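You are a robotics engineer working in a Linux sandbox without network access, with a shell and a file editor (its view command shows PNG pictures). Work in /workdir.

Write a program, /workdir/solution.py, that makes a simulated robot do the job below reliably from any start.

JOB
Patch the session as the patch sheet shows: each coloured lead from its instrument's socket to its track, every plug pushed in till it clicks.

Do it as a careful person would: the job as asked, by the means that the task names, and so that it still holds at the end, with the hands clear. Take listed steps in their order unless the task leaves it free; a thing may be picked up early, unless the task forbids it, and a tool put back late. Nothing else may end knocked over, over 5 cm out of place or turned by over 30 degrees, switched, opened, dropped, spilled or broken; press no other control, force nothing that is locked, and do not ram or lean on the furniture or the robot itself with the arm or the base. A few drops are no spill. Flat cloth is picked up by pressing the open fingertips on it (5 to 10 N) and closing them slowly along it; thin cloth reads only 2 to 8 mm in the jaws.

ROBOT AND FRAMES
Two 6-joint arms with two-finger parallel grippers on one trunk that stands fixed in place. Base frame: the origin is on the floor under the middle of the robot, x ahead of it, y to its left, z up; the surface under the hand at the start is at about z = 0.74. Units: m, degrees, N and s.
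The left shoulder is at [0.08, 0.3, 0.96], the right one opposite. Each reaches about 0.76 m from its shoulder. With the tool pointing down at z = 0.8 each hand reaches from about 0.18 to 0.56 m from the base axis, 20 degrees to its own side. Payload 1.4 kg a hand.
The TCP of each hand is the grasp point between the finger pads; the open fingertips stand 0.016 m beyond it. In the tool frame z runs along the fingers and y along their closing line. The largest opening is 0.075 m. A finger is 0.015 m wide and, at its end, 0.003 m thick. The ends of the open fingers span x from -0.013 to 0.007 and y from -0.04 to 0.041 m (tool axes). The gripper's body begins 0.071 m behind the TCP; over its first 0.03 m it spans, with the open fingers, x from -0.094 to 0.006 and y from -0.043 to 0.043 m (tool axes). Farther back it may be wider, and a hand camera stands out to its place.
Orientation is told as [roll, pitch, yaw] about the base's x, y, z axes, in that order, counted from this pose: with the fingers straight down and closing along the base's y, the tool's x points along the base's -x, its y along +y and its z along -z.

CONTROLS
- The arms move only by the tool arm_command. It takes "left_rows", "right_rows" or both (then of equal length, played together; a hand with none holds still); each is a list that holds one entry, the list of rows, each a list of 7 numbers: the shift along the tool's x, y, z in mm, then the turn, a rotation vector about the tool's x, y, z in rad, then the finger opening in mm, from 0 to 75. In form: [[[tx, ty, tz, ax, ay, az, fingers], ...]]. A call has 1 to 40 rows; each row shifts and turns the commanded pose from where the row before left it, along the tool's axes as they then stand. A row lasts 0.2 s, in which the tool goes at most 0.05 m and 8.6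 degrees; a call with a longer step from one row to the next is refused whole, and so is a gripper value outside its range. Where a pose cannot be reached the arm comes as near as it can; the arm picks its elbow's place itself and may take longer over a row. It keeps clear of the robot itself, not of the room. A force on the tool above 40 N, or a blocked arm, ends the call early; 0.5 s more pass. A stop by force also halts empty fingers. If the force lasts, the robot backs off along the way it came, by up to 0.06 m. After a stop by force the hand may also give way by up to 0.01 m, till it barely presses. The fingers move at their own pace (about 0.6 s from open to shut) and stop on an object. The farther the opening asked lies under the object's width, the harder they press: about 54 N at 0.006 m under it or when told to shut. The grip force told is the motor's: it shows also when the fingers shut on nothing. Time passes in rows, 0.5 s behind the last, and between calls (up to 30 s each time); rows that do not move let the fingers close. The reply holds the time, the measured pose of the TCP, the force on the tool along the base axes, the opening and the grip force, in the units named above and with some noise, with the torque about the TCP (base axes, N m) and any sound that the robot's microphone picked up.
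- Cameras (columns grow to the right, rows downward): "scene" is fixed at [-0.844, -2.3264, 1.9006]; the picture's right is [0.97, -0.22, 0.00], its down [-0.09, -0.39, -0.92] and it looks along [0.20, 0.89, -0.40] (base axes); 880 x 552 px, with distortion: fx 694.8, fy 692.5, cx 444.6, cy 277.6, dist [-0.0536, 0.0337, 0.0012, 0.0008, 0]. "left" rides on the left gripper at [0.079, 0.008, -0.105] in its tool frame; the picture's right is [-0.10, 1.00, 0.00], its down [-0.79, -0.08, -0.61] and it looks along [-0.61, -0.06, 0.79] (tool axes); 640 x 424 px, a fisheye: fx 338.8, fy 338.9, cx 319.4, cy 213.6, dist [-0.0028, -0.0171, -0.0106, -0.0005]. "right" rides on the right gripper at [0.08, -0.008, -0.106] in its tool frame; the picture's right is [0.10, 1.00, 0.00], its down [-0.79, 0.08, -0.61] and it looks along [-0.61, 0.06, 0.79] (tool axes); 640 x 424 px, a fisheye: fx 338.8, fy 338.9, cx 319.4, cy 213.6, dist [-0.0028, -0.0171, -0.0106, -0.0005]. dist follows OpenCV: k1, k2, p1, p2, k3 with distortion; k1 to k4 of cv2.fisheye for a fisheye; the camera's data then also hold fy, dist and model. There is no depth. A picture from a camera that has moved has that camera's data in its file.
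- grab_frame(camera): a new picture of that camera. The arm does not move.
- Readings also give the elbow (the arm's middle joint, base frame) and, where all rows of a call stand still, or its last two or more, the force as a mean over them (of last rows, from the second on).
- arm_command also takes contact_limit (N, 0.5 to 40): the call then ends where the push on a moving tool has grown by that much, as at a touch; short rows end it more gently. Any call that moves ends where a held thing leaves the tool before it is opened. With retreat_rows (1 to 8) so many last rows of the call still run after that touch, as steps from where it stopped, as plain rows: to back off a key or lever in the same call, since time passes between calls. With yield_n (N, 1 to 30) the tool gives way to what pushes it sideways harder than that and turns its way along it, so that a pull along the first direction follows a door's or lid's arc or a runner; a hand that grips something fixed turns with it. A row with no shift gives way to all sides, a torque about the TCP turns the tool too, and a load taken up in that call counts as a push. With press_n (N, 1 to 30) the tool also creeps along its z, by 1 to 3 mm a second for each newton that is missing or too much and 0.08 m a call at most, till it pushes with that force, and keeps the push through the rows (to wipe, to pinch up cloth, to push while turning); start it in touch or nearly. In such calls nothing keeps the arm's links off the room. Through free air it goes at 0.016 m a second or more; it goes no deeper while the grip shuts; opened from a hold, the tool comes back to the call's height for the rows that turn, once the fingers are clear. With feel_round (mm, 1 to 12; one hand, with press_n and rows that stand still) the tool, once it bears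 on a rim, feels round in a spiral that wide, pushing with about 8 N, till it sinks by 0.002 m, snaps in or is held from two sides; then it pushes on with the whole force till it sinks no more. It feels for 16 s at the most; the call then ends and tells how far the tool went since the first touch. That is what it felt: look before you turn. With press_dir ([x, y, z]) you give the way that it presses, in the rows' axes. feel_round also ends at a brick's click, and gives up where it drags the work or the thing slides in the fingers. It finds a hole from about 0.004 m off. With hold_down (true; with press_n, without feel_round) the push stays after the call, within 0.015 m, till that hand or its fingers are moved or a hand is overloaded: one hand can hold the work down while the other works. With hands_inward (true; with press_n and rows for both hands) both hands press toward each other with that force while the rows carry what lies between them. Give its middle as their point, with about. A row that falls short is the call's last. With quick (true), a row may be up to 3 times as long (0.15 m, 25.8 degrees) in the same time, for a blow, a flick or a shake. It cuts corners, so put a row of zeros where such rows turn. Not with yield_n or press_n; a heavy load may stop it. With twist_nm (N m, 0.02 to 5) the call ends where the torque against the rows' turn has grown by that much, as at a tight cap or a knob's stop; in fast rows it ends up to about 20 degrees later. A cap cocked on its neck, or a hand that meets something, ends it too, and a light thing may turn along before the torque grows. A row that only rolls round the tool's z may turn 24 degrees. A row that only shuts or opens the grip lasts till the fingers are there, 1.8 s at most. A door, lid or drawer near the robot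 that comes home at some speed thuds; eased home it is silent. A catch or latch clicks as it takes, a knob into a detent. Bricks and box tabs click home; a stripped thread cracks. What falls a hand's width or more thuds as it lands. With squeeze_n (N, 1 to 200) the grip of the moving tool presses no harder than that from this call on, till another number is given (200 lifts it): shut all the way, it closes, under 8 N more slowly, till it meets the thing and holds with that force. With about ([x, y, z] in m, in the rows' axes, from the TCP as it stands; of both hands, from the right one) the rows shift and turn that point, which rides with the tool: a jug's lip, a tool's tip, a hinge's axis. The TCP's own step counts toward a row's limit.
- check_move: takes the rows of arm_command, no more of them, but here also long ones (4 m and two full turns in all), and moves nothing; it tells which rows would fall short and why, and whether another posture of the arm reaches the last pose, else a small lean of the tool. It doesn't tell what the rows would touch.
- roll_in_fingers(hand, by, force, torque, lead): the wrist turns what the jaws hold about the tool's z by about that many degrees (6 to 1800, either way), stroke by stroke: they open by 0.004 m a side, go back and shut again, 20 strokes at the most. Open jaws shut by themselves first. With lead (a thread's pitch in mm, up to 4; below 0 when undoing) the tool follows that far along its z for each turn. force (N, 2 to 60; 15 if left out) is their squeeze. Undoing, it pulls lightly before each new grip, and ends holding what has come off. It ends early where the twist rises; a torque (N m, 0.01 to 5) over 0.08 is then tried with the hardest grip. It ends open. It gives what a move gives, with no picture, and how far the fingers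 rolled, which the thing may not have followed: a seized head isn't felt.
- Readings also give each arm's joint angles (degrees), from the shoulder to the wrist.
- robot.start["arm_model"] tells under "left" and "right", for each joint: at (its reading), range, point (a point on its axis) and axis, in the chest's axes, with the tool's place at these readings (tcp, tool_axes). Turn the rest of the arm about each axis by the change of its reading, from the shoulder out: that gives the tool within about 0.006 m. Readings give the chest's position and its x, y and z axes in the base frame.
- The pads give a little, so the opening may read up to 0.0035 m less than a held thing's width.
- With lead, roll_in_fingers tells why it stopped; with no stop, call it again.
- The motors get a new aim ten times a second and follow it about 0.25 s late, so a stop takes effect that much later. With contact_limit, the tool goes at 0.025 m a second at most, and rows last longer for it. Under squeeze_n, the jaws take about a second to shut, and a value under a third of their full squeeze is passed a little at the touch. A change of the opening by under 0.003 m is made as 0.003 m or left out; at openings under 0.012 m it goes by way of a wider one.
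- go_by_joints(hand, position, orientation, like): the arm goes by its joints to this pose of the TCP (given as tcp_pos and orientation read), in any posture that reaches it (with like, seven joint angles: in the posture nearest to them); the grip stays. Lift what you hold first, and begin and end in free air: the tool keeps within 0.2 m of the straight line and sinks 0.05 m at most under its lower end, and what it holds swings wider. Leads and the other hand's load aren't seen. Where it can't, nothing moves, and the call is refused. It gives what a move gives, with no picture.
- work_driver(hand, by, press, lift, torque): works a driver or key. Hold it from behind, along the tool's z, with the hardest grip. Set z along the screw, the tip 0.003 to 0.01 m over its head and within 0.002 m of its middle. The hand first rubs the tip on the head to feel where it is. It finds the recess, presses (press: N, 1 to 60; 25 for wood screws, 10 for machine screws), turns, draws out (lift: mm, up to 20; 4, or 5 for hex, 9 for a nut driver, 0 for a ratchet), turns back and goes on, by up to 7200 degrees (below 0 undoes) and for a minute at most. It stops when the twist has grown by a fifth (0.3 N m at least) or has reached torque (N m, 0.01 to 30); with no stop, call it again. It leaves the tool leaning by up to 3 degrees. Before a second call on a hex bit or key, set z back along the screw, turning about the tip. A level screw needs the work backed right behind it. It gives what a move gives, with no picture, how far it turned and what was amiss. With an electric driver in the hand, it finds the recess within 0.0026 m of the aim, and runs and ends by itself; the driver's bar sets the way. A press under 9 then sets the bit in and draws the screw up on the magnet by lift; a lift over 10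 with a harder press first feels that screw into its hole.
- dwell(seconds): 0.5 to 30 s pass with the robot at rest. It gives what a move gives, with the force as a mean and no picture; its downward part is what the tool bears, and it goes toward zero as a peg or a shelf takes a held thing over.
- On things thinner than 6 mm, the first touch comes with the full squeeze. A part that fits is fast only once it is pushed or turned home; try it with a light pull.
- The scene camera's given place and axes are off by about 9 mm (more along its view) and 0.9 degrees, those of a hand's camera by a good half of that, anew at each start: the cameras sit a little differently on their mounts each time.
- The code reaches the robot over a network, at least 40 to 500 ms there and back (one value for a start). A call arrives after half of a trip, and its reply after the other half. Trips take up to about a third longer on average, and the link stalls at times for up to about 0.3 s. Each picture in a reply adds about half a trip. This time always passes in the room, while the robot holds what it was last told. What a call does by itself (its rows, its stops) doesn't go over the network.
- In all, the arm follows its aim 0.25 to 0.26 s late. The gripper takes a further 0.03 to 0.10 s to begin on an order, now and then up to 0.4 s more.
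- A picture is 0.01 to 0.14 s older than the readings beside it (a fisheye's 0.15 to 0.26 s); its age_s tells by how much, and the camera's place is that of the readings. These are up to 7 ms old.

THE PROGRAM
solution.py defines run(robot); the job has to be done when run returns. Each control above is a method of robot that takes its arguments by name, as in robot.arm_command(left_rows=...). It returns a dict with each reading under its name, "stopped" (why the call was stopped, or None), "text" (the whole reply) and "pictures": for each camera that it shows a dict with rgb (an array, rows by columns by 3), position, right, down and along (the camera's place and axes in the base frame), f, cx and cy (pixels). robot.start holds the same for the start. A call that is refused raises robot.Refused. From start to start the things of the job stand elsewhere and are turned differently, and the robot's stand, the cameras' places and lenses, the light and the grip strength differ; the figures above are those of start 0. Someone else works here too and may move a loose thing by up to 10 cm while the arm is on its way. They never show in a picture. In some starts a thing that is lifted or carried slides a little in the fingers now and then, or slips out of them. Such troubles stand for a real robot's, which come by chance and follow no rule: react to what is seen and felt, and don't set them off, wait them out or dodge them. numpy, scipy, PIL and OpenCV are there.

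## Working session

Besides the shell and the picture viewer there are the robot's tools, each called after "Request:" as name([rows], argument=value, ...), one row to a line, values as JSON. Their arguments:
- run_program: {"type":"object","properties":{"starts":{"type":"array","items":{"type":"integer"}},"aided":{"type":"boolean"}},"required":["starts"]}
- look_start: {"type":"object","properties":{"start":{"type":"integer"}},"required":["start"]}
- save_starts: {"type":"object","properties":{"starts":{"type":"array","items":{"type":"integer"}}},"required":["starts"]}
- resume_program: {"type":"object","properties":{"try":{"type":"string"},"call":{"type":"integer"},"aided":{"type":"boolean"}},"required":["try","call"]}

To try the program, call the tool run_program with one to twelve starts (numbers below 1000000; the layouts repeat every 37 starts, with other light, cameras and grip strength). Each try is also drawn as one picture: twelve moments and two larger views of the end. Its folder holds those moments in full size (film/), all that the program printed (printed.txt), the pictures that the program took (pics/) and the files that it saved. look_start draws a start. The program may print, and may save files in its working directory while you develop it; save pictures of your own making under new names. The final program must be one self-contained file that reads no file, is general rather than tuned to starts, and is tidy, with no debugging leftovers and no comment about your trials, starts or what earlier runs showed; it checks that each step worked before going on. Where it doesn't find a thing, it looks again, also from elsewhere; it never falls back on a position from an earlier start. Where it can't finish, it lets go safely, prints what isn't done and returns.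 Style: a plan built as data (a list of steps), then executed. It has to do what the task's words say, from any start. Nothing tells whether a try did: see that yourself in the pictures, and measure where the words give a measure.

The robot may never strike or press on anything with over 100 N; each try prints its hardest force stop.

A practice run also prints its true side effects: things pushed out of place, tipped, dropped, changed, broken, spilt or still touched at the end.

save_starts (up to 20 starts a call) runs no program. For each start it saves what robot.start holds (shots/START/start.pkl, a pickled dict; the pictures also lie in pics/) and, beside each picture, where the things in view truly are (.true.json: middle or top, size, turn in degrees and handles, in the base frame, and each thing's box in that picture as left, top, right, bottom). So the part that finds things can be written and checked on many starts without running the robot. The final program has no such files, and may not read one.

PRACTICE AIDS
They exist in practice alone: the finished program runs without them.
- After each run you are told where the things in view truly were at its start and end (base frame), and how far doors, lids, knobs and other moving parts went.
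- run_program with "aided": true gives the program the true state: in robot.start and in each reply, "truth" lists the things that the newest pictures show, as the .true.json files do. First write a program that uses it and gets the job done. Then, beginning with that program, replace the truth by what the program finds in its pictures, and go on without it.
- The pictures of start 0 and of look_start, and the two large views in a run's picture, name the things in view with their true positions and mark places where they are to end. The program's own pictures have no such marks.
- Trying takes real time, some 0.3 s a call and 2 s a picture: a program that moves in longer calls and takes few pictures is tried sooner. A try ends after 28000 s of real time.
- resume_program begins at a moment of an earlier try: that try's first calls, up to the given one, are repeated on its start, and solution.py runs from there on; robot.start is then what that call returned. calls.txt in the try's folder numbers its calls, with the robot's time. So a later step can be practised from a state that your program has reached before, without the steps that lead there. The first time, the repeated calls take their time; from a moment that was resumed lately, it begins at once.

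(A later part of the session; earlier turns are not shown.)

```bash
cd /workdir; cat src/50_bench.py src/55_sheet.py
```

```text
# ---------------------------------------------------------------- getting to know the workplace

class Bench:
    """Both hands, and what their cameras show of the bay and the leads."""

    # Tool poses: x, y, z, lean and yaw in the base frame to look for the bay; with roll, in its frame, to survey it.
    SEARCH = [(0.31, -0.22, 0.97, 28, 0), (0.30, -0.10, 0.97, 35, 10), (0.33, -0.32, 0.95, 25, -10),
              (0.40, -0.20, 0.98, 25, 0), (0.33, 0.0, 0.97, 35, 20), (0.30, -0.42, 0.97, 35, -10)]
    SURVEY = {"right": [(-0.10, 0.0, 0.17, 30, 0, 0), (-0.09, 0.15, 0.13, 25, -25, 0), (-0.08, 0.12, 0.08, 36, 0, -15),
                        (-0.12, 0.0, 0.12, 15, 0, 0), (-0.09, -0.02, 0.10, 45, 40, 0), (-0.08, -0.10, 0.08, 36, 0, 15),
                        (-0.09, -0.15, 0.13, 35, 25, 0), (-0.08, -0.14, 0.09, 28, -15, -15),
                        (-0.12, 0.0, 0.14, -5, 0, 0)],
              "left": [(-0.12, 0.20, 0.19, 25, -30, 0), (-0.09, 0.15, 0.13, 35, -25, 0), (-0.08, 0.15, 0.09, 36, 0, -10),
                       (-0.10, 0.18, 0.12, 20, -50, 0), (-0.08, 0.23, 0.10, 35, -45, 15),
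                       (-0.10, 0.10, 0.10, 30, -20, -20), (-0.08, 0.14, 0.11, 48, -35, 0),
                       (-0.13, 0.17, 0.13, 5, -15, 0)]}

    def __init__(self, robot):
        self.left, self.right = Hand(robot, "left"), Hand(robot, "right")
        self.panel = Panel()
        self.bay = np.eye(4)
        self.seated = {}
        self.loose = {colour: [] for colour in TINTS}
        self.misses = []

    def other(self, hand):
        return self.left if hand is self.right else self.right

    def use(self, hand):
        self.other(hand).rest()
        return hand

    def mouth(self, socket, bay=None):
        return (self.bay if bay is None else bay) @ shift(*SOCKETS[socket])

    def along(self, plug):
        """A plug's y in the bay's frame."""
        return (inv(self.bay) @ plug)[1, 3]

    def seated_plugs(self, colour=None):
        return [self.mouth(socket) @ shift(SHAFT - TIP) for socket, c in self.seated.items() if colour in (None, c)]

    def loose_plugs(self, but=None):
        plugs = [plug for plugs in self.loose.values() for plug in plugs]
        return [plug for plug in plugs if but is None or norm(plug[:3, 3] - but[:3, 3]) > 0.009]

    def spans(self, but):
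        """The stretches along the bay that the other leads take up."""
        leads = [[self.along(plug) for plug in self.loose[c] + self.seated_plugs(c)] for c in TINTS if c != but]
        return [(min(places), max(places)) for places in leads if places]

    def lifts_freely(self, plug):
        """Whether a lying plug can go straight up without meeting a seated one."""
        points = apply(plug, np.outer(np.arange(-TAIL, TIP, 0.005), (1, 0, 0)))
        swept = np.vstack([points + (0, 0, z) for z in np.arange(0, 0.08, 0.008)])
        return all(gap_to_plug(swept, seated).min() > 0.006 for seated in self.seated_plugs())

    def room(self, pose, opening, plugs=(), cord=0.0):
        """How far the hand at a pose is from the bay, the seated plugs with so much of their cords, and any others."""
        points = apply(pose, hand_points(opening))
        near = [(plug, cord) for plug in self.seated_plugs()] + [(plug, 0.0) for plug in plugs]
        gaps = [gap_to_plug(points, *each).min() for each in near if norm(each[0][:3, 3] - pose[:3, 3]) < 0.2]
        return min([gap_to_bay(points, self.bay).min(), *gaps])

    # The bay

    def study(self):
        """Finds the bay and learns from it how far each arm's readings are from the truth."""
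        for _ in range(3):
            self.panel, self.bay = Panel(), np.eye(4)
            self.find_bay()
            if not self.survey(self.right):
                continue
            self.panel.learn(self.right.sightings)
            if self.survey(self.left) and self.front_view().sees_bay and norm(self.bay[:2, 3]) < 0.006:
                return
        raise Trouble("the patch bay cannot be measured")

    def find_bay(self):
        hand = self.use(self.right)
        for x, y, z, lean, yaw in self.SEARCH:
            hand.travel(hand.footing(hand.flaws) @ frame(tool_rotation(lean, yaw), (x, y, z)))
            view = hand.look()
            view.pose = view.read
            bay = self.panel.search(view)
            if bay is not None:
                for each in (self.left, self.right):
                    each.stand = inv(placed(*bay[:2, 3], MAT_HEIGHT, heading(bay)))
                    each.flaws[:4], each.sightings = 0, []
                self.sight(hand, view, bay)
                return
        raise Trouble("the patch bay is not in sight")

    def sight(self, hand, view, bay):
        self.panel.survey(view, bay)
        hand.sightings.append(view)
        return hand.calibrate()

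    def survey(self, hand):
        """Looks at the bay from many sides; tells whether the pictures agree with each other."""
        self.use(hand)
        misfits = []
        for x, y, z, lean, yaw, roll in self.SURVEY[hand.side]:
            pose = frame(tool_rotation(lean, yaw, roll), (x, y, z))
            if not hand.reaches(pose):
                continue
            hand.go(pose, opening=75 if lean <= 20 else 40)
            view = hand.look()
            bay = self.panel.track(view, self.bay, 0.014, 1) if hand.sightings else None
            if bay is None:
                view.pose = view.read
                bay = self.panel.search(view)
            if bay is not None:
                misfits = self.sight(hand, view, bay)
        print(hand.side, np.round(misfits, 1), (hand.flaws / hand.FLAW_SIZES).round(1), len(hand.fingertips))  # dbg
        if len(misfits) < 3 or max(misfits) > 20:
            return False
        x, y = np.meshgrid(np.arange(-0.12, -0.02, 0.01), np.arange(-0.2, 0.2, 0.01))
        colours = []
        for view in hand.sightings:
            hand.place(view)
            pixels = view.project(np.stack([x, y, 0 * x], -1))
            colours += list(sample(view.rgb, pixels)[view.inside(pixels)])
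        colours = np.array(colours, float)
        hand.mat = np.median(colours[colours.sum(1) > np.median(colours.sum(1))], 0)
        return True

    def picture(self, hand):
        """A new picture; the bay's pose follows it if it shows the panel."""
        view = hand.look()
        self.note_bay(view, self.panel.track(view, self.bay, 0.012))
        return view

    def note_bay(self, view, bay):
        view.sees_bay = bay is not None
        if view.sees_bay:
            self.bay = placed(*bay[:2, 3], 0, heading(bay))
        view.bay = bay if view.sees_bay else self.bay

    def front_view(self, y=0.0):
        hand = self.use(self.right)
        hand.travel(self.bay @ frame(tool_rotation(30), (-0.09, y, 0.17)), opening=75)
        return self.picture(hand)

    def check_bay(self):
        """Makes sure of where the bay stands."""
        for y in (0.0, -0.1, 0.1):
            with contextlib.suppress(Trouble):
                view = self.front_view(y)
                if not view.sees_bay:
                    self.note_bay(view, self.panel.regain(view, self.bay))
                if view.sees_bay:
                    return
        raise Trouble("the patch bay is not in sight")

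    # The leads

    def overhead(self, x, y, hands=None):
        """A picture from above of a place in the bay's frame, or None if no hand gets there."""
        place = apply(self.bay, (x, y, 0))
        hands = sorted(hands or (self.right, self.left), key=lambda h: abs(h.bearing(place)) - 25 * (not h.resting))
        for lean, hand, turned in itertools.product((8, 18, 28), hands, (False, True)):
            rotation = tool_rotation(lean, hand.bearing(place) if turned else heading(self.bay))
            pose = frame(rotation, place - rotation @ (hand.mount[:3, 3] + 0.29 * np.array([-0.34, 0, 0.94])))
            if hand.reaches(pose) and self.room(pose, 0) > 0.015:
                self.use(hand).travel(pose, opening=0)
                return self.picture(hand)
        return None

    def tinted(self, view, colour):
        """Where a picture has a lead's colour, leaving out its seated plugs."""
        image = likeness(view.rgb, view.mat, colour)
        for plug in self.seated_plugs(colour):
            for point in apply(plug, np.outer(np.arange(-0.016, 0.02, 0.004), (1, 0, 0))):
                radius = 0.009 * view.focal[0] / norm(point - view.pose[:3, 3])
                cv2.circle(image, tuple(int(round(c)) for c in view.project(point)), int(radius + 1), 0, -1)
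        return image

    def wanted(self, colour):
        return 2 - len(self.seated_plugs(colour))

    def note_plugs(self, view, colour):
        """Adds the plugs of a colour that lie in a picture to those known."""
        seen = [plug for _, plug in self.plugs_in(view, colour)][:self.wanted(colour)]
        self.loose[colour] = distinct(seen + self.loose[colour])[:self.wanted(colour)]

    def plugs_in(self, view, colour):
        found = lying_plugs(view, self.tinted(view, colour))
        return [(score - 0.06 * self.misses_at(plug), plug) for score, plug in found]

    def misses_at(self, plug):
        """How often the fingers have been after a plug at this place in vain."""
        return sum(norm(plug[:3, 3] - place) < 0.015 for place in self.misses)

    def overview(self):
        for y in (0.38, 0.2, 0.02, -0.14, -0.33):
            view = self.overhead(-0.05, y)
            for colour in TINTS if view else ():
                self.note_plugs(view, colour)
        print("overview", {c: [fmt(p) for p in plugs] for c, plugs in self.loose.items()})  # dbg

    def find(self, colour):
        """Looks afresh for a lead's loose plugs, first where they were; gives the pictures taken."""
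        known = self.loose[colour] or self.seated_plugs(colour)
        x, y, _ = apply(inv(self.bay), np.mean([plug[:3, 3] for plug in known], 0)) if known else (0, 0, 0)
        x = min(x, 0.0 if abs(y) > BAY_HALF_WIDTH else -0.06)
        sweep = [(ahead, side) for ahead in (-0.07, -0.16, 0.05) for side in np.arange(-0.48, 0.5, 0.12)
                 if ahead < 0 or abs(side) > BAY_HALF_WIDTH]
        spots = [(x, y), (x - 0.03, y + 0.09), (x - 0.03, y - 0.09)]
        spots += sorted(sweep, key=lambda spot: math.hypot(3 * (spot[0] + 0.07), spot[1] - y))
        found, views = [], []
        for spot in spots:
            view = self.overhead(*spot)
            if view is None:
                continue
            views.append(view)
            for other in TINTS if len(views) == 1 else ():
                if self.wanted(other) and other != colour:
                    self.note_plugs(view, other)
            found = sorted(found + self.plugs_in(view, colour), key=lambda item: -item[0])
            sure = distinct([plug for score, plug in found if score > (0.48 if len(views) < 3 else 0.35)])
            self.loose[colour] = sure[:self.wanted(colour)]
            if len(sure) >= (self.wanted(colour) if len(views) < 5 else 1):
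                break
        print("  found", colour, len(views), [fmt(p) for p in self.loose[colour]], [round(float(s), 2) for s, _ in found])  # dbg
        if not views or not self.loose[colour]:
            raise Hopeless(f"no loose {colour} plug is in sight")
        return views

    def sight_from_above(self, hand, colour, plug, views):
        """The best overhead picture of a plug with its tinted image, by a given hand if that can be."""
        def clearest(views):
            sights = [(view, self.tinted(view, colour)) for view in views]
            return max(sights, key=lambda sight: outline_score(*sight, plug[None, :3, 3], plug[None, :3, 0], 0.002)[0])

        sight = clearest(views)
        if sight[0].side != hand.side:
            view = self.overhead(*apply(inv(self.bay), plug[:3, 3])[:2], [hand])
            sight = clearest([view]) if view else sight
        return sight

    def examine(self, hand, colour, plug, above):
        """A plug's exact pose, from a close picture; the sight from above tells whether it lies flat on the mat."""
        view = self.picture(hand)
        margin = (0.075 if above[0].side == hand.side else 0.2, 0.0, 1.0)[self.misses_at(plug) % 3]
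        pose = locate_plug((view, self.tinted(view, colour)), above, plug, margin)
        if pose is None:
            self.misses.append(plug[:3, 3])
            raise Trouble(f"the {colour} plug is not where it was")
        return pose

    def depth_in(self, colour, socket, view):
        """How deep a plug of some colour is in a socket, or None if the picture shows none there."""
        mouth = self.mouth(socket, view.bay)
        guess = [*apply(mouth, (0.022 - TIP, 0, 0)), math.radians(heading(mouth)), 0]
        fit, score = fit_plug([(view, likeness(view.rgb, view.mat, colour))], guess, [0.006, 0.001, 0.0006, 0.02, 0.02])
        depth = apply(inv(mouth), fit[:3])[0] + TIP
        print("  depth_in", colour, socket, view.sees_bay, round(score, 2), round(depth * 1000, 1))  # dbg
        return depth if score > 0.25 and depth > 0.006 else None


# ---------------------------------------------------------------- reading the patch sheet

def runs(mask, gap):
    """The (start, end) of each stretch of true values, with gaps up to the given length bridged."""
    places = np.nonzero(mask)[0]
    parts = np.split(places, np.nonzero(np.diff(places) > gap)[0] + 1)
    return [(part[0], part[-1] + 1) for part in parts if len(part)]


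def lettering(grey, size):
    """The dark writing in a cut-out, trimmed and stretched to a (width, height), with a margin."""
    grey = cv2.resize(grey.astype(np.float32), None, fx=3, fy=3, interpolation=cv2.INTER_CUBIC)
    paper, darkest = np.percentile(grey, (75, 3))
    ink = ramp(-grey, -paper, 1e-3 - darkest).astype(np.float32)
    rows = max(runs(ink.max(1) > 0.6, 1), key=lambda run: run[1] - run[0], default=(0, len(ink)))
    columns = np.nonzero(ink[slice(*rows)].max(0) > 0.55)[0]
    columns = (columns[0], columns[-1] + 1) if len(columns) else (0, ink.shape[1])
    ink[:max(rows[0] - 4, 0)] = ink[rows[1] + 4:] = ink[[0, -1]] = 0
    grid = [low - 0.5 + (np.arange(-3, count + 3) + 0.5) * (high - low) / count
            for (low, high), count in zip((columns, rows), size)]
    return cv2.GaussianBlur(sample(ink, np.stack(np.meshgrid(*grid), -1)), (0, 0), 1.0)


def resemblance(cut, label):
    """How alike two pieces of lettering are, if one may be stretched a little."""
    height, width = cut.shape
    sizes = itertools.product(range(width - 2, width + 3), range(height - 2, height + 3))
    return max(cv2.matchTemplate(cv2.resize(cut, size), label[2:-2, 2:-2], cv2.TM_CCOEFF_NORMED).max() for size in sizes)


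def assigned(scores):
    """For each row of scores, a label of its own; None unless any other choice is clearly worse."""
    rows, numbers = linear_sum_assignment(-scores)
    rivals = []
    for row in rows:
        barred = scores.copy()
        barred[row, numbers[row]] = -1
        rivals.append(barred[linear_sum_assignment(-barred)].sum())
    print("  match", numbers, scores[rows, numbers].round(2).tolist(), round(scores[rows, numbers].sum() - max(rivals), 3))  # dbg
    return numbers if scores[rows, numbers].sum() > max(rivals) + 0.035 else None


class Sheet:
    """The patch sheet in one picture: rows of a colour swatch, its name, an instrument and a track."""

    WORD, DIGIT = (72, 18), (16, 22)
    PITCH = 30  # pixels from row to row in a flattened strip
    TILT = 20.0

    def __init__(self, view, bay):
        self.view, self.facing = view, heading(bay)
        self.ahead = apply(bay, (0.14, 0, 0.13))

    def swatches(self):
        """The middle of the first coloured swatch, the step from row to row and the number of the last one."""
        span = np.arange(0.34, -0.34, -0.001)
        y, z = np.meshgrid(span, span[140:-180])
        plane = apply(placed(*self.ahead, self.facing, self.TILT), np.stack([0 * y, y, z], -1))
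        pixels = self.view.project(plane)
        rgb = cv2.GaussianBlur(sample(self.view.rgb, pixels), (0, 0), 1.0).astype(np.float32)
        paper = cv2.dilate(cv2.blur(rgb, (3, 3)), np.ones((31, 55), np.uint8))
        ratio = (rgb + 8) / (paper + 8)
        vivid = (np.ptp(ratio, axis=2) > 0.24) & (np.ptp(paper, axis=2) < 0.35 * paper.max(2)) & self.view.inside(pixels)
        vivid = cv2.morphologyEx(np.uint8(vivid), cv2.MORPH_OPEN, np.ones((4, 4), np.uint8))
        _, _, boxes, middles = cv2.connectedComponentsWithStats(vivid)
        width, height, area = boxes[:, 2:].T
        good = (height > 5) & (height < 26) & (width > 0.8 * height) & (width < 2.6 * height) & (area > 0.65 * width * height)
        middles, height, best = middles[good], height[good], ([], [])
        for first, second in itertools.permutations(range(len(middles)), 2):
            step = middles[second] - middles[first]
            if 1.1 * height[first] < step[1] < 2.4 * height[first] and abs(step[0]) < 0.5 * step[1]:
                rows = np.round((middles - middles[first]) @ step / (step @ step))
                near = (norm(middles - middles[first] - rows[:, None] * step, axis=1) < 0.3 * step[1]) & (abs(rows) < 8)
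                if near.sum() > len(best[0]):
                    best = rows[near] - rows[near].min(), middles[near]
        if len(set(best[0])) < 5:
            return None
        rows, places = best[0], sample(plane.astype(np.float32), best[1])
        return np.polyfit(rows, places, 2), int(rows.max())

    def strip(self, image, curve, row, yaw):
        """A row of the sheet, flattened, from its swatch to the right."""
        middle, down = np.array([row * row, row, 1]) @ curve, np.array([2 * row, 1, 0]) @ curve
        right = euler(0, 0, self.facing + yaw) @ (0, -norm(down), 0)
        u, v = np.meshgrid(np.arange(-self.PITCH, 16 * self.PITCH), np.arange(self.PITCH) - (self.PITCH - 1) / 2)
        return sample(image, self.view.project(middle + (u[..., None] * right + v[..., None] * down) / self.PITCH))

    def words(self, strip):
        """The cut-outs of a row's instrument and of its track's number, and where the track stands; or None."""
        paper = cv2.dilate(np.percentile(strip, 90, axis=0)[None], np.ones((1, self.PITCH), np.uint8))[0]
        darkness = 1 - strip[5:-5].min(0) / np.maximum(paper, 1)
        inked = darkness > 0.5 * np.percentile(darkness[2 * self.PITCH:4 * self.PITCH], 90)
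        inked[:2 * self.PITCH] = True
        groups = runs(inked, int(0.5 * self.PITCH))
        if len(groups) < 3:
            return None
        (start, end), (first, last) = groups[1:3]
        letters = runs(inked[first:last], 1)
        gaps = [(b[0] - a[1], first + (a[1] + b[0]) // 2) for a, b in zip(letters, letters[1:])]
        if not gaps:
            return None
        number = strip[:, max(gaps)[1]:last + 4]
        number = 3 * number - 2 * cv2.GaussianBlur(number, (0, 0), 1.8)
        return lettering(strip[:, start - 4:end + 4], self.WORD), lettering(number, self.DIGIT), (first, last)

    def colour(self, strip):
        """The name of the colour of a row's swatch, or None where there is none."""
        middle = self.PITCH // 2
        swatch = strip[middle - 5:middle + 5, self.PITCH - 10:self.PITCH + 10].reshape(-1, 3)
        hue, strength, light = tint(swatch, np.percentile(strip[:, 2 * self.PITCH:6 * self.PITCH], 75, axis=(0, 1)))
        hue = np.angle(np.exp(1j * np.radians(hue)).mean(), deg=True)
        name = min((c for c in TINTS if c != "white"), key=lambda c: abs(wrapped(hue - np.mean(TINTS[c][:2]))))
        if np.median(strength) > (0.1 if name == "yellow" else 0.25):
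            return name
        return "white" if np.percentile(light, 10) > 0.9 else None

    def rows(self):
        """The colour, the instrument's lettering and the number's lettering of each row that is in sight."""
        found = self.swatches()
        if found is None:
            return []
        curve, last = found

        def lined_up(yaw):
            strips = [self.strip(self.view.grey, curve, row, yaw)[:, :11 * self.PITCH] for row in range(last + 1)]
            return np.mean(strips, (0, 2)).std()

        yaw = max(range(-44, 45, 4), key=lined_up)
        yaw = max(np.arange(yaw - 3, yaw + 3.1, 0.5), key=lined_up)
        rows = [(self.colour(self.strip(self.view.rgb, curve, row, yaw)),
                 self.words(self.strip(self.view.grey, curve, row, yaw))) for row in range(-1, last + 2)]
        rows = [(colour, *words) for colour, words in rows if colour and words]
        usual = np.median([row[3] for row in rows] or [(0, 0)], 0)
        print("  sheet", yaw, last, [row[0] for row in rows])  # dbg
        self.debug = curve, last, yaw  # dbg
        return [row[:3] for row in rows if np.abs(row[3] - usual).max() < self.PITCH]


def bay_labels(panel, views):
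    """The name over each upper socket and the number under each lower one."""
    cuts = [panel.usual_look(views, socket + (0, 0, LABEL_OFFSET), 48, 14) for socket in UPPER]
    cuts += [panel.usual_look(views, socket - (0, 0, LABEL_OFFSET - 0.0003), 14, 16) for socket in LOWER]
    if any(cut is None for cut in cuts):
        raise Trouble("the bay's labels cannot be read")
    return [lettering(cut, Sheet.WORD if k < 8 else Sheet.DIGIT) for k, cut in enumerate(cuts)]


def sheet_views(bench):
    hand = bench.use(bench.right)
    stands = ((-0.06, 0.0, 0.27, 56, 0), (-0.04, -0.05, 0.24, 47, 42), (-0.07, 0.0, 0.25, 59, 0),
              (-0.04, 0.03, 0.24, 47, -36), (-0.03, 0.0, 0.27, 53, 0), (-0.08, 0.0, 0.30, 52, 12))
    for aside, (x, y, z, lean, yaw) in itertools.product((0, 0.07, -0.07), stands):
        pose = bench.bay @ frame(tool_rotation(lean, yaw), (x, y + aside, z))
        if hand.reaches(pose):
            hand.go(pose, opening=0)
            yield hand.look()


def read_sheet(bench):
    """For each colour, its instrument's socket and its track's; every row is read three times if that can be."""
    labels = bay_labels(bench.panel, bench.right.sightings + bench.left.sightings)
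    readings = {colour: [] for colour in TINTS}
    for count, view in enumerate(sheet_views(bench)):
        for colour, word, digit in Sheet(view, bench.bay).rows():
            scores = np.array([resemblance(word if k < 8 else digit, label) for k, label in enumerate(labels)], float)
            if scores[:8].max() > 0.6 and scores[8:].max() > 0.78:
                readings[colour].append(scores)
        if min(len(scores) for scores in readings.values()) >= (3 if count < 9 else 1):
            scores = np.array([np.median(readings[colour], 0) for colour in TINTS])
            instruments, tracks = assigned(scores[:, :8]), assigned(scores[:, 8:])
            if instruments is not None and tracks is not None:
                return {colour: (int(a), 8 + int(b)) for colour, a, b in zip(TINTS, instruments, tracks)}
    raise Trouble("the patch sheet cannot be read")
```

```bash
cd /workdir; cat src/60_push.py src/80_plan.py
```

```text
# ---------------------------------------------------------------- pushing a plug home

class Holder:
    """The free hand, which presses the bay down so that it does not slide away from a plug."""

    FORCE = 21.0

    def __init__(self, bench, push, socket):
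        self.bench, self.hand, self.push = bench, bench.other(push.hand), push
        self.pose, self.way, self.touching, widest = None, None, False, 0
        for gap, pose, way, route in self.places(SOCKETS[socket, 1]):
            clear = self.clears(route)
            if clear or gap > widest:
                self.pose, self.way, widest = pose, way, gap
            if clear:
                break

    def force(self, newtons):
        return self.hand.pressing(self.pose, np.array([0, 0, -newtons]), FINGERTIP)

    def places(self, y_socket):
        """Poses on the bay's top, with the way to them, that keep off the pusher; the nearest to the socket first."""
        hand, bay, push = self.hand, self.bench.bay, self.push
        keep_off = np.vstack([push.hand.balls(joints) for joints in [push.hand.aim, *push.course(14)]])
        side = 1 if hand.side == "left" else -1
        places = [y for y in side * np.linspace(-0.2, 0.2, 21) if side * (y - y_socket) > 0]
        for y, (lean, swing, x) in itertools.product(places, [
                (30, 0, 0.03), (40, 0, 0.03), (50, 0, 0.03), (50, 20, 0.05), (50, 40, 0.06), (65, 30, 0.06),
                (75, 40, 0.06), (75, 55, 0.06)]):
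            spot = apply(bay, (x, y, BAY_HEIGHT))
            yaw = hand.bearing(spot) - side * swing
            pose = frame(tool_rotation(lean, yaw), spot) @ shift(*-FINGERTIP)
            way = [shift(*euler(0, 0, yaw) @ (-back, 0, up)) @ pose for back, up in ((0.10, 0.09), (0.01, 0.025))]
            lens = apply(inv(bay) @ pose, hand.mount[:3, 3])
            if lens[2] < (0.118 if abs(lens[1]) < BAY_HALF_WIDTH + 0.05 else 0.06):
                continue
            route = [hand.joints_for(each) for each in (*way, pose)]
            if all(hand.allows(joints) for joints in route):
                route.append(hand.pressing(pose, np.array([0, 0, -15.0]), FINGERTIP))
                gap = min(gap_between(hand.balls(joints), keep_off) for joints in route)
                if gap > 0.012:
                    print("  holder", hand.side, round(y, 2), lean, swing, round(gap, 3))  # dbg
                    yield gap, pose, way, [*route[:3], hand.pressing(pose, self.down(pose), FINGERTIP)]

    def down(self, pose):
        return np.array([0, 0, -min(self.FORCE, self.hand.hardest(pose, np.array([0, 0, -1.0]), FINGERTIP))])

    def clears(self, route):
        """Asks the robot whether the arms stay apart while this hand comes, holds and goes, and the plug is rocked in."""
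        push, pusher = self.push, self.push.hand
        rocked = [aim for pitch, yaw in ((2.5, 2.5), (-2.5, 2.5), (-2.5, -2.5), (2.5, -2.5))
                  for aim in push.course(push.most, pitch, yaw)[::int(np.sign(pitch * yaw))]]
        pairs = [*itertools.product(route, [pusher.aim]), *itertools.product(route[:1:-1], rocked),
                 *itertools.product(route[2::-1], push.course(0)[-1:])]
        return self.hand.clears([pair[0] for pair in pairs], pusher, [pair[1] for pair in pairs])

    def press(self):
        hand = self.hand
        hand.go(*self.way, opening=0)
        self.touching = True
        hand.go(shift(z=-0.003) @ self.pose, step=0.008, hold=0)
        for newtons in (6, norm(self.down(self.pose))):
            hand.must([self.force(newtons), *hand.tremble(self.force(newtons), 0.4, 4)], step=0.02)
            off = difference(self.pose, hand.strained())[:3]
            print("  hold", newtons, off * 1000, hand.load[:3])  # dbg
            if norm(off) > 0.02:
                raise Trouble("the free hand did not come to rest on the bay")

    def leave(self):
        hand = self.hand
        if self.touching:
            hand.play([self.force(0)], step=0.025)
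            hand.go(*self.way[::-1])
            self.touching = False
        if not hand.resting:
            hand.rest()


class Push:
    """A held plug on its way into a socket."""

    CIRCLE = ((1, 0), (1, 1), (0, 1), (-1, 1), (-1, 0), (-1, -1), (0, -1), (0, 0))
    FEELING = ((0, 0), (0, 1.8), (0, -1.8), (1.8, 0), (-1.8, 0))

    def __init__(self, hand, held, mouth, roll, depth):
        self.hand, self.held, self.mouth, self.roll, self.depth = hand, held, mouth, roll, depth
        self.aside, self.pitch, self.force = np.zeros(2), 0.0, 0.0
        self.clicks = hand.clicks
        self.most = hand.hardest(self.pose(SHAFT), mouth[:3, 0], held[:3, 3])

    @property
    def clicked(self):
        return self.hand.clicks > self.clicks and self.depth > 0.02

    def pose(self, depth, pitch=0.0, yaw=0.0):
        tilt = frame(euler(self.roll, self.pitch + pitch, yaw), (0, *self.aside))
        return self.mouth @ tilt @ shift(depth - TIP) @ inv(self.held)

    def aim(self, force, lead=0.0, pitch=0.0, yaw=0.0):
        return self.hand.pressing(self.pose(self.depth + lead, pitch, yaw), self.mouth[:3, 0] * force, self.held[:3, 3])

    def aims(self, wishes):
        """The aims for some (force, lead, pitch, yaw), as far as the arm can take them."""
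        hand = self.hand
        aims = [self.aim(*wish) for wish in wishes if hand.reaches(self.pose(self.depth + wish[1], *wish[2:]), 0.5)]
        return [aim for aim in aims if hand.allows(aim, 0.5)]

    def course(self, force, pitch=0.0, yaw=0.0):
        """Aims along the whole push, up to some force."""
        left = SHAFT - self.depth
        return self.aims([(0, 0, pitch, yaw)] + [(share * force, left, pitch, yaw) for share in (0, 0.5, 1)])

    def stroke(self, force, lead, wiggle):
        """Presses along the socket while the plug is rocked a little; gives how far it went in."""
        hand, before, self.force = self.hand, self.depth, force
        route = self.aims([(force, lead, wiggle * pitch, wiggle * yaw) for pitch, yaw in self.CIRCLE if wiggle])
        stop = hand.play(route + hand.tremble(self.aim(force, lead), 0.6, 6), step=0.02, hold=1)
        tip = inv(self.mouth) @ hand.strained() @ self.held @ shift(TIP)
        self.depth = tip[0, 3]
        print("   F%2d p%4.1f" % (force, self.pitch), (tip[:3, 3] * 1000).round(1), np.degrees(turn_vector(tip[:3, :3])).round(1), hand.load[:3].round(), "SNAP" * bool(self.clicked))  # dbg
        if stop and not self.clicked:
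            self.force = 0.0
            raise Trouble(f"the push stopped: {stop}")
        if self.depth > 0.008:
            self.pitch += 0.4 * math.degrees(math.asin(tip[2, 0]))
            self.aside[0] += 0.5 * (tip[1, 3] - self.aside[0])
        return self.depth - before

    def enter(self):
        """Feels the tip into the hole; tells whether it went in without a hitch."""
        smooth = True
        for aside in self.FEELING:
            self.aside, self.depth, stalls = np.array(aside) / 1000, -0.005, 0
            self.hand.settle(self.pose(self.depth))
            while stalls < (2 if self.depth < 0.002 else 4):
                gain = self.stroke(2 + stalls * (self.depth > 0.002), 0.004, 0.5 * (stalls > 0))
                stalls = 0 if gain > 0.001 else stalls + 1
                smooth = smooth and not stalls
                if self.depth > 0.0065:
                    return smooth
            self.ease()
        raise Trouble("the plug does not find its socket")

    def drive(self):
        """Presses harder and harder till the plug clicks."""
        force, depths = 4.0, []
        for _ in range(36):
            easy = self.depth < 0.014 and force < 7
            gain = self.stroke(force, 0.004 if easy else 0.0015, min(1.0 + 0.2 * len(depths), 2.0))
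            depths += [self.depth] * (force >= self.most)
            stuck = len(depths) > 4 and depths[-1] - depths[-5] < 0.001
            if self.clicked or stuck or self.depth > SHAFT + 0.008:
                return
            if gain < 0.002:
                force = min(force + 3, self.most)
            if self.depth > 0.014:
                force = max(force, 8.0)

    def ease(self):
        if self.force:
            self.hand.play([self.aim(0), *self.hand.tremble(self.aim(0), 0.6, 4)], step=0.02)
            self.force = 0.0


# ---------------------------------------------------------------- the plan

def order_steps(sheet, lying):
    """The steps, lead by lead, in the order that leaves the fingers the most room."""
    def sockets_span(colour):
        return tuple(sorted(SOCKETS[list(sheet[colour]), 1]))

    def burden(colour, done):
        track = SOCKETS[sheet[colour][1], 1]
        waiting = [lying[c] for c in sheet if c != colour and c not in done]
        beside = sum(abs(SOCKETS[sheet[c][0], 1] - track) < 0.03 for c in done)
        covered = sum(any(room_at(y, [sockets_span(colour)]) < 0.035 for y in span) for span in waiting)
        cost = (0, 1, 100)[beside] + 20 * covered
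        if must_lift(*sorted(lying[colour], key=lambda y: abs(y - track)), track, waiting):
            lane = free_lane(track, waiting + [sockets_span(c) for c in done])
            cost += 3 if lane is not None else 15
        return cost

    @functools.lru_cache(maxsize=None)
    def best(done):
        options = [(burden(c, done) + best(done | {c})[0], (c, *best(done | {c})[1])) for c in sheet if c not in done]
        return min(options, key=lambda option: option[0], default=(0, ()))

    return [Step(colour, socket) for colour in best(frozenset())[1] for socket in sheet[colour][::-1]]


def make_plan(bench):
    """Measures the bay, reads the sheet and finds the leads; gives the list of steps."""
    bench.study()
    sheet = read_sheet(bench)
    bench.overview()
    lying = {}
    for colour in sheet:
        if len(bench.loose[colour]) < 2:
            with contextlib.suppress(Trouble):
                bench.find(colour)
        places = [bench.along(plug) for plug in bench.loose[colour]] or [math.inf]
        lying[colour] = (min(places), max(places))
    return order_steps(sheet, lying)


def run(robot):
    bench = Bench(robot)
    patcher = Patcher(bench)
    undone = ["the whole patch"]
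    for _ in range(2):
        try:
            plan = make_plan(bench)
        except Trouble as trouble:
            print("No plan:", trouble)
        else:
            undone = patcher.carry_out(plan)
            break
    patcher.let_go()
    for step in undone:
        print("Not done:", step)
    if not undone:
        print("Done: every plug is home.")
```

```bash
cd /workdir; cat src/70_patcher.py
```

```text
# ---------------------------------------------------------------- patching

@dataclass(frozen=True)
class Step:
    """A plug of one colour is to go into one socket."""
    colour: str
    socket: int

    def __str__(self):
        return f"{self.colour} plug into {'track' if self.socket >= 8 else 'instrument socket'} {self.socket % 8 + 1}"


@dataclass(frozen=True)
class Way:
    """How a hand can put a plug into a socket: its lean, its roll about the plug, and the depth that it starts at."""
    hand: Hand
    lean: float
    roll: float
    front: float


def must_lift(plug, partner, goal, lying):
    """Whether a lead has to go through the air, because sliding would drag it far or across a lying one."""
    crossed = any(min(plug, goal) < high and low < max(plug, goal) for low, high in lying)
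    return crossed or abs(partner - goal) > 0.25


class Patcher:
    """Carries out the steps."""

    TRIES = 12
    FRONTS = (-0.017, -0.012, -0.007)

    def __init__(self, bench):
        self.bench = bench
        self.step, self.barred, self.sources = None, None, []
        self.carrier, self.held = None, None

    def carry_out(self, plan):
        """Does the steps in order, then again those that the pictures do not show done; gives what is left."""
        undone = plan
        try:
            for again in (False, True, True):
                for step in undone:
                    self.do(step, again)
                undone = self.inspect(plan)
                if not undone:
                    break
        except Trouble as trouble:
            print("Giving up:", trouble)
            undone = [step for step in plan if step.socket not in self.bench.seated]
        return undone

    def do(self, step, troubled):
        """Tries a step till it is done, or till nothing more can be tried."""
        bench, chances = self.bench, 2
        self.step, self.barred, self.sources, bench.misses = step, None, [], []
        bench.seated.pop(step.socket, None)
        for _ in range(self.TRIES):
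            try:
                depth = self.sticking_depth() if troubled else None
                troubled = False
                if depth is None:
                    self.fetch()
                else:
                    self.finish(depth)
            except Trouble as trouble:
                print(f"{step}: {trouble}")
                troubled, chances = True, chances - isinstance(trouble, Hopeless)
                self.let_go()
                bench.check_bay()
            if step.socket in bench.seated or not chances:
                return

    def inspect(self, steps):
        """Looks along the bay; gives the steps whose plug is not seen fully home."""
        bench, doubtful = self.bench, list(steps)
        for y in (0.13, 0.0, -0.13, 0.065, -0.065, 0.19, -0.19):
            near = [step for step in doubtful if abs(SOCKETS[step.socket, 1] - y) < 0.11]
            with contextlib.suppress(Trouble):
                view = bench.overhead(-0.02, y) if near else None
                for step in near if view else ():
                    spare = 0.003 if step.socket in bench.seated else 0.0
                    if (bench.depth_in(step.colour, step.socket, view) or 0) > SHAFT - spare:
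                        doubtful.remove(step)
        print("inspect", [str(step) for step in doubtful])  # dbg
        return doubtful

    # Choosing

    @property
    def goal(self):
        return SOCKETS[self.step.socket, 1]

    def before(self, roll, depth):
        """The pose of a plug that is in line with the step's socket, and so deep in it."""
        return self.bench.mouth(self.step.socket) @ frame(euler(roll, 0, 0)) @ shift(depth - TIP)

    def gets_in(self, way, grip):
        poses = [self.before(way.roll, depth) @ inv(grip) for depth in (SHAFT, 0.01, way.front)]
        return all(self.bench.room(pose, 19) > 0.002 and way.hand.reaches(pose) for pose in poses)

    def ways(self, leans, fronts):
        bench, ways = self.bench, []
        hands = (bench.left, bench.right) if self.goal > 0.1 else (bench.right, bench.left)
        for hand, lean in itertools.product(hands, leans):
            for roll, front in itertools.product((0, 12, -12, 20, -20), fronts):
                way = Way(hand, lean, roll, front)
                if self.gets_in(way, grip_on(lean)):
                    ways.append(way)
                    break
        if not ways:
            raise Hopeless("no hand gets at the socket")
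        return [way for way in ways if way.hand is not self.barred] or ways

    def opening_for(self, hand, plug, grip, crowded=False):
        """How wide the fingers may be open to come down on a plug, or None if the hand cannot take it so."""
        pose = plug @ inv(grip)
        if not (hand.reaches(pose, 6) and hand.reaches(shift(z=0.04) @ pose, 6)):
            return None
        others = [] if crowded else self.bench.loose_plugs(but=plug)
        cord = 0.0 if crowded or len(self.sources) > 1 else STIFF_CORD
        for opening in (22,) if crowded else (34, 28, 22):
            if all(self.bench.room(shift(z=z) @ pose, opening, others, cord) > 0.002 for z in np.arange(0, 0.1, 0.015)):
                return opening
        return None

    def haul(self, plug, goal):
        """How the lead gets to a place along the bay by one plug: the cost, and where its other plug is to land."""
        bench, colour = self.bench, self.step.colour
        y = bench.along(plug)
        cost = 0.1 * bench.misses_at(plug) ** 2
        partners = [other for other in bench.loose[colour] if other is not plug]
        lying = [(bench.along(other),) * 2 for c in TINTS if c != colour for other in bench.loose[c]]
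        if bench.wanted(colour) == 1 or (partners and not must_lift(y, bench.along(partners[0]), goal, lying)):
            return cost + 0.2 * abs(y - goal) + 0.3 * any(abs(bench.along(p) - goal) < 0.025 for p in partners), None
        side = np.sign((inv(plug) @ partners[0])[1, 3]) if partners else 1
        for extra, sides in ((0.1, (side,)), (0.4, (-side,))):
            lane = free_lane(goal, bench.spans(colour), sides)
            if lane is not None:
                return cost + extra, lane
        return cost + 0.6, goal - 0.045 * np.sign(goal)

    def resting_places(self):
        """Poses on the mat before the bay where a plug may be laid, each with its cost."""
        bench, colour = self.bench, self.step.colour
        anchors = [bench.along(plug) for plug in bench.seated_plugs(colour)]
        spans = bench.spans(colour) + [(y, y) for y in anchors]
        for y in np.arange(-0.26, 0.241, 0.01):
            if all(abs(y - anchor) < 0.17 for anchor in anchors):
                cost = 0.3 * abs(y - self.goal) + 15 * max(0.04 - room_at(y, spans), 0) + 3 * max(abs(y) - 0.21, 0)
                for front, yaw in itertools.product(self.FRONTS, (0, 20, -20, 40, -40, 60, -60, 80, -80)):
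                    yield cost + front + 0.0005 * abs(yaw), bench.bay @ placed(front - TIP, y, BARREL_RADIUS, yaw)

    def tow_path(self, hand, plug, grip, goal):
        """Poses that draw a plug along the mat, off the panel and a little toward a place along the bay; or None."""
        bench = self.bench
        x, y, z = apply(inv(bench.bay), plug[:3, 3])
        for back, aside in itertools.product(np.linspace(np.clip(x + 0.095, 0, 0.05), 0, 5), (0.035, 0)):
            moves = [(-back, share * aside * np.sign(goal - y), min(BARREL_RADIUS - z, 0) + 0.002) for share in (0, 0.5, 1)]
            path = [shift(*bench.bay[:3, :3] @ move) @ plug @ inv(grip) for move in moves]
            if back + aside > 0.012 and all(hand.reaches(pose) and bench.room(pose, 14) > 0.002 for pose in path):
                return path
        return None

    # Getting a plug to its socket

    def fetch(self):
        """Takes a loose plug to its socket and pushes it in, or else lays it where that can be done next."""
        bench = self.bench
        views = bench.find(self.step.colour)
        ways = self.ways((40, 36, 32, 28), self.FRONTS)
        plug = min(bench.loose[self.step.colour], key=lambda plug: self.haul(plug, self.goal)[0])
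        for way in ways if bench.lifts_freely(plug) else ():
            opening = self.opening_for(way.hand, plug, grip_on(way.lean))
            if opening:
                break
        else:
            return self.rearrange(ways, views)
        lane = self.haul(plug, self.goal)[1]
        print(self.step, way.hand.side, way.lean, way.roll, way.front, "opening", opening, "lane", lane, fmt(plug))  # dbg
        if not self.pick(way.hand, plug, grip_on(way.lean), opening, views):
            return self.lay_aside()
        self.carry(self.before(way.roll, way.front), lane)
        return self.insert(way, way.front) if self.line_up(way) else self.lay_aside()

    def line_up(self, way):
        """Levels a plug that sits tilted in the fingers because it lay on a cord; tells whether it can go in so."""
        view = self.bench.picture(way.hand)
        slide = slide_of(view, view.tool @ self.held)
        if slide[2] > 0.0012:
            self.held = self.held @ tail_raised(slide)
            print("  raised", slide * 1000, self.gets_in(way, self.held))  # dbg
            if not self.gets_in(way, self.held):
                return False
            self.move([self.before(way.roll, way.front)], 0.008)
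        return True

    def rearrange(self, ways, views):
        """Moves a plug that cannot be taken the right way to where it can."""
        for wanted, crowded in itertools.product(([way for way in ways if way.lean > 35], ways), (False, True)):
            for hand, plug, grip, opening, place, lane in self.removals(wanted, crowded):
                print(self.step, "rearrange", hand.side, fmt(plug), "to", fmt(place), "lane", lane)  # dbg
                self.pick(hand, plug, grip, opening, views)
                return self.lay(place, lane)
        return self.tow_out(self.bench.along(min(self.resting_places(), key=lambda item: item[0])[1]), views)

    def removals(self, ways, crowded):
        """How a plug can be lifted and laid where one of some ways can take it from; the handiest first."""
        bench, loose = self.bench, self.bench.loose[self.step.colour]
        grips = [grip_on(lean, back, roll) for roll in (0, 15, -15) for back in (False, True) for lean in (35, 20, 5)]
        places, options = list(self.resting_places()), []
        for plug, hand in itertools.product(filter(bench.lifts_freely, loose), (bench.right, bench.left)):
            openings = [(grip, self.opening_for(hand, plug, grip, crowded)) for grip in grips]
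            openings = [(grip, opening) for grip, opening in openings if opening]
            haul = functools.lru_cache(maxsize=None)(functools.partial(self.haul, plug))
            for cost, place in places if openings else ():
                extra, lane = haul(round(bench.along(place), 4))
                stays = [(bench.along(other),) * 2 for other in loose if other is not plug and lane is None]
                extra += 15 * max(0.04 - room_at(bench.along(place), stays), 0)
                options.append((cost + extra, plug, hand, openings, place, lane))
        for _, plug, hand, openings, place, lane in sorted(options, key=lambda option: option[0])[:1500]:
            for grip, opening in openings if any(w.hand.reaches(place @ inv(grip_on(w.lean)), 8) for w in ways) else ():
                poses = [shift(z=z) @ place @ inv(grip) for z in (0, 0.03, 0.06)]
                if all(hand.reaches(pose) and bench.room(pose, 24) > 0.002 for pose in poses):
                    yield hand, plug, grip, opening, place, lane

    def tow_out(self, goal, views):
        """Draws a plug that cannot be lifted into the open, by its barrel, its tail or its cord."""
        bench = self.bench
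        plugs = sorted(bench.loose[self.step.colour], key=bench.misses_at)
        for plug, behind, crowded, lean, backward, hand in itertools.product(
                plugs, (0, 0.014, 0.028, 0.042), (False, True), (20, 35, 45, 5), (False, True), (bench.right, bench.left)):
            grip = grip_on(lean, backward, 0, behind)
            opening = self.opening_for(hand, plug, grip, crowded)
            if opening and self.tow_path(hand, plug, grip, goal):
                print(self.step, "tow", hand.side, lean, backward, behind, opening, fmt(plug), round(goal, 3))  # dbg
                self.grasp(hand, plug, grip, opening, views)
                return self.tow(hand, grip, goal)
        raise Hopeless("no hand gets at the plug")

    def tow(self, hand, grip, goal):
        path = self.tow_path(hand, hand.pose @ grip, grip, goal)
        if path:
            hand.tug(path, 1)
        self.release(hand)

    def grasp(self, hand, plug, grip, opening, views):
        """Closes the fingers on a lying plug; gives its exact pose."""
        bench, colour = self.bench, self.step.colour
        above = bench.sight_from_above(hand, colour, plug, views)
        bench.use(hand).travel(shift(z=0.035) @ plug @ inv(grip), opening)
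        exact = bench.examine(hand, colour, plug, above)
        pose, sunk = placed(*exact[:3, 3], heading(exact)) @ inv(grip), max(BARREL_RADIUS - exact[2, 3], 0)
        hand.settle(shift(z=0.010 + sunk) @ pose)
        hand.lower(shift(z=-0.0007) @ pose, 0.0042 + sunk)
        hand.shut()
        return exact

    def pick(self, hand, plug, grip, opening, views):
        """Takes a plug by its barrel; tells whether it lay level, so that its pose in the fingers is known well."""
        bench, colour = self.bench, self.step.colour
        exact = self.grasp(hand, plug, grip, opening, views)
        print("  picked", hand.width, (inv(hand.pose) @ exact - grip)[:3, 3] * 1000)  # dbg
        bench.misses.append(plug[:3, 3])
        self.take_up(hand, exact)
        bench.misses.pop()
        self.sources.append(bench.along(plug))
        bench.loose[colour] = [other for other in bench.loose[colour] if other is not plug]
        return abs(exact[2, 0]) < 0.05

    def take_up(self, hand, plug):
        """Notes a plug's pose in the fingers, which have centred it between them."""
        if not 0.011 < hand.width < 0.0155:
            self.release(hand)
            raise Trouble("the fingers did not close on the plug's barrel")
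        held = inv(hand.pose) @ plug
        axis = held[:3, 0] * (1, 0, 1) / norm(held[[0, 2], 0])
        side = np.cross(held[:3, 2], axis)
        side /= norm(side)
        self.carrier = hand
        self.held = frame(np.array([axis, side, np.cross(axis, side)]).T, held[:3, 3] * (1, 0, 1))

    def release(self, hand, away=(0, 0, 0.04), opening=24):
        self.carrier = None
        hand.fingers(opening)
        hand.withdraw(away)

    def move(self, way, step=0.02, wary=False):
        """Leads the held plug through some poses and checks that it is still there; a wary hand minds any pull."""
        hand, poses = self.carrier, [pose @ inv(self.held) for pose in way]
        try:
            caught = not hand.tug(poses, 99) if wary else hand.go(*poses, step=step)
        finally:
            if hand.width < 0.01:
                self.bench.loose[self.step.colour].append(hand.pose @ self.held)
                self.carrier = None
        if self.carrier is None:
            raise Trouble("the plug slipped out of the fingers")
        if caught:
            if (hand.pose @ self.held)[2, 3] < 0.02:
                self.tow(hand, self.held, self.bench.along(way[-1]))
            raise Trouble("the plug is caught in another lead")

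    def carry(self, goal, lane=None):
        """Takes the held plug to a pose; given a lane, the whole lead goes by air and its other plug lands there."""
        bench, colour = self.bench, self.step.colour
        start, end = inv(bench.bay) @ self.carrier.pose @ self.held, inv(bench.bay) @ goal
        (x, y, z), (end_x, end_y, end_z) = start[:3, 3], end[:3, 3]
        seated = [(bench.along(plug),) * 2 for plug in bench.seated_plugs()]
        wary = z < 0.02 and room_at(y, seated) < 0.04
        lifted = shift(z=max(0.034 - z, 0)) @ start
        if lane is None:
            sense, way = np.sign(end_y - y), [lifted, shift(min(end_x - x, 0)) @ lifted]
            places = [apply(inv(bench.bay), plug[:3, 3]) for plug in bench.seated_plugs() + bench.loose_plugs()]
            between = [p for p in places if -0.02 < sense * (p[1] - y) < abs(end_y - y) + 0.01]
            height = max([end_z, lifted[2, 3]] + [p[2] + 0.035 for p in between])
            free = max(min([sense * (p[1] - y) - 0.04 for p in between], default=0.6 * abs(end_y - y)), 0)
            share = free / max(abs(end_y - y), 1e-3)
            turned = heading(start) + share * wrapped(heading(end) - heading(start))
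            way += [placed(way[-1][0, 3] + share * (end_x - way[-1][0, 3]), y + sense * free, height, turned),
                    shift(z=height - end_z) @ end, end]
            return self.move([bench.bay @ pose for pose in way], wary=wary)
        over = np.mean([y] + [bench.along(plug) for plug in bench.loose[colour]])
        rise = [lifted, shift(z=max(0.11 - z, 0)) @ start] + [
            placed(-0.05, over, up, heading(start) * share, pitch)
            for up, pitch, share in ((0.14, 0, 1), (0.22, -20, 0.6), (0.32, -40, 0.3), (0.45, -45, 0))]
        touchdown = placed(-0.03, lane, 0, heading(end) / 2)
        fall = [touchdown @ placed(ahead, share * (end_y - lane), up, 0, pitch) for ahead, up, pitch, share in
                ((-0.02, 0.45, -45, 0), (0.05, 0.39, -45, 0), (0.05, 0.32, -45, 0), (0.02, 0.25, -35, 0.2),
                 (-0.02, 0.18, -20, 0.6))] + [shift(z=0.115 - end_z) @ end, end]
        if wary:
            self.move([bench.bay @ pose for pose in rise[:4]], wary=True)
        bench.loose[colour] = [bench.bay @ touchdown @ shift(-TIP, 0, BARREL_RADIUS)]
        return self.move([bench.bay @ pose for pose in rise[4 * wary:] + fall], 0.016)

    def landing(self, place):
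        """Where the held plug is let go above a place on the mat, so that the fingertips stay off the mat."""
        lowest = apply(place @ inv(self.held), hand_points(14))[:, 2].min()
        return shift(z=0.002 + max(-lowest, 0)) @ place

    def lay(self, place, lane=None):
        self.carry(shift(z=0.012) @ self.landing(place), lane)
        self.carrier.lower(self.landing(place) @ inv(self.held), 0.007)
        self.release(self.carrier)
        self.bench.loose[self.step.colour].append(place)

    def lay_aside(self):
        """Lays the held plug on a near, free part of the mat, rather not where it has lain before."""
        bench, hand = self.bench, self.carrier
        own = [(bench.along(plug),) * 2 for plug in bench.loose[self.step.colour]]
        here = bench.along(hand.pose)

        def cost(item):
            y = bench.along(item[1])
            again = sum(abs(y - source) < 0.025 for source in self.sources)
            return item[0] + abs(y - here) + 15 * max(0.04 - room_at(y, own), 0) + 0.06 * again

        for _, place in sorted(self.resting_places(), key=cost):
            poses = [shift(z=z) @ place @ inv(self.held) for z in (0, 0.02, 0.04, 0.06)]
            if all(hand.reaches(pose) and bench.room(pose, 24) > 0.002 for pose in poses):
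                return self.lay(place)
        raise Trouble("there is no room to lay the plug down")

    def let_go(self):
        """Puts down whatever is held and takes both hands away."""
        if self.carrier is not None:
            with contextlib.suppress(Trouble):
                self.lay_aside()
        if self.carrier is not None:
            hand = self.carrier
            plug = hand.pose @ self.held
            pose = self.landing(shift(z=BARREL_RADIUS - plug[2, 3]) @ plug) @ inv(self.held)
            with contextlib.suppress(Trouble):
                if hand.tug([shift(z=0.02) @ pose], 1):
                    hand.lower(pose, 0.016)
            self.carrier = None
            hand.fingers(26)
        for hand in sorted((self.bench.left, self.bench.right), key=lambda hand: -hand.pose[2, 3]):
            with contextlib.suppress(Trouble):
                hand.rest()

    # Pushing it home

    def mouth_seen(self, hand, check_grip=False):
        """The socket's pose in a new picture, which also shows whether the held plug has slid in the fingers."""
        bench = self.bench
        view = bench.picture(hand)
        print("  bay", view.sees_bay, view.bay[:3, 3] * 1000, np.degrees(turn_vector(view.bay[:3, :3])), getattr(view, "marks", 0))  # dbg
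        slide = slide_of(view, view.tool @ self.held) if check_grip else np.zeros(3)
        if abs(slide[0]) > 0.0035 or abs(slide[2]) > 0.0012:
            self.held = self.held @ shift(*slide)
            raise Trouble("the plug has slid in the fingers")
        if not view.sees_bay and len(bench.panel.matches(view, inv(view.pose) @ bench.bay, 0.005)[0]) < 3:
            raise Trouble("the bay is not where it was")
        return bench.mouth(self.step.socket, view.bay)

    def insert(self, way, depth):
        """Pushes the held plug home from some depth while the other hand holds the bay."""
        bench, hand, outside = self.bench, way.hand, depth < 0
        push = Push(hand, self.held, self.mouth_seen(hand, outside), way.roll, depth)
        holder, failure = Holder(bench, push, self.step.socket), None
        try:
            if holder.pose is None:
                self.barred = hand
                raise Trouble("the free hand cannot hold the bay")
            holder.press()
            push.mouth = self.mouth_seen(hand, outside)
            if outside and not push.enter():
                self.mouth_seen(hand, True)
            push.drive()
        except Trouble as trouble:
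            failure = trouble
        if push.clicked or (failure is None and depth > SHAFT - 0.0015):
            bench.seated[self.step.socket] = self.step.colour
        push.ease()
        if push.depth > 0.012 or hand.width < 0.01:
            self.carrier = None
            hand.fingers(21)
        with contextlib.suppress(Trouble):
            if self.carrier is not None:
                hand.go(push.pose(way.front), step=0.006)
        holder.leave()
        if self.carrier is None:
            hand.withdraw(push.mouth[:3, :3] @ euler(way.roll, 0, 0) @ (-0.012, 0, 0.05))
        if self.step.socket not in bench.seated:
            raise failure or Trouble("the plug did not click")

    def sticking_depth(self):
        """How deep a plug sticks in the step's socket already, or None."""
        for aside in (0.02, -0.03):
            view = self.bench.overhead(-0.02, self.goal + aside)
            depth = self.bench.depth_in(self.step.colour, self.step.socket, view) if view else None
            if depth is not None:
                return depth
        return None

    def finish(self, depth):
        """Takes hold anew of a plug that sticks in its socket, and pushes it home."""
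        way = self.ways((50, 45, 40, 36), [depth])[0]
        hand, grip = self.bench.use(way.hand), grip_on(way.lean) @ shift(z=0.003)
        above = shift(*self.bench.bay[:3, :3] @ euler(way.roll, 0, 0) @ (-0.005, 0, 0.035))
        hand.travel(above @ self.before(way.roll, depth) @ inv(grip), 24)
        plug = self.mouth_seen(hand) @ frame(euler(way.roll, 0, 0)) @ shift(depth - TIP)
        hand.go(plug @ inv(grip), step=0.008)
        hand.settle(plug @ inv(grip))
        hand.shut()
        self.take_up(hand, plug)
        self.insert(way, depth)
```

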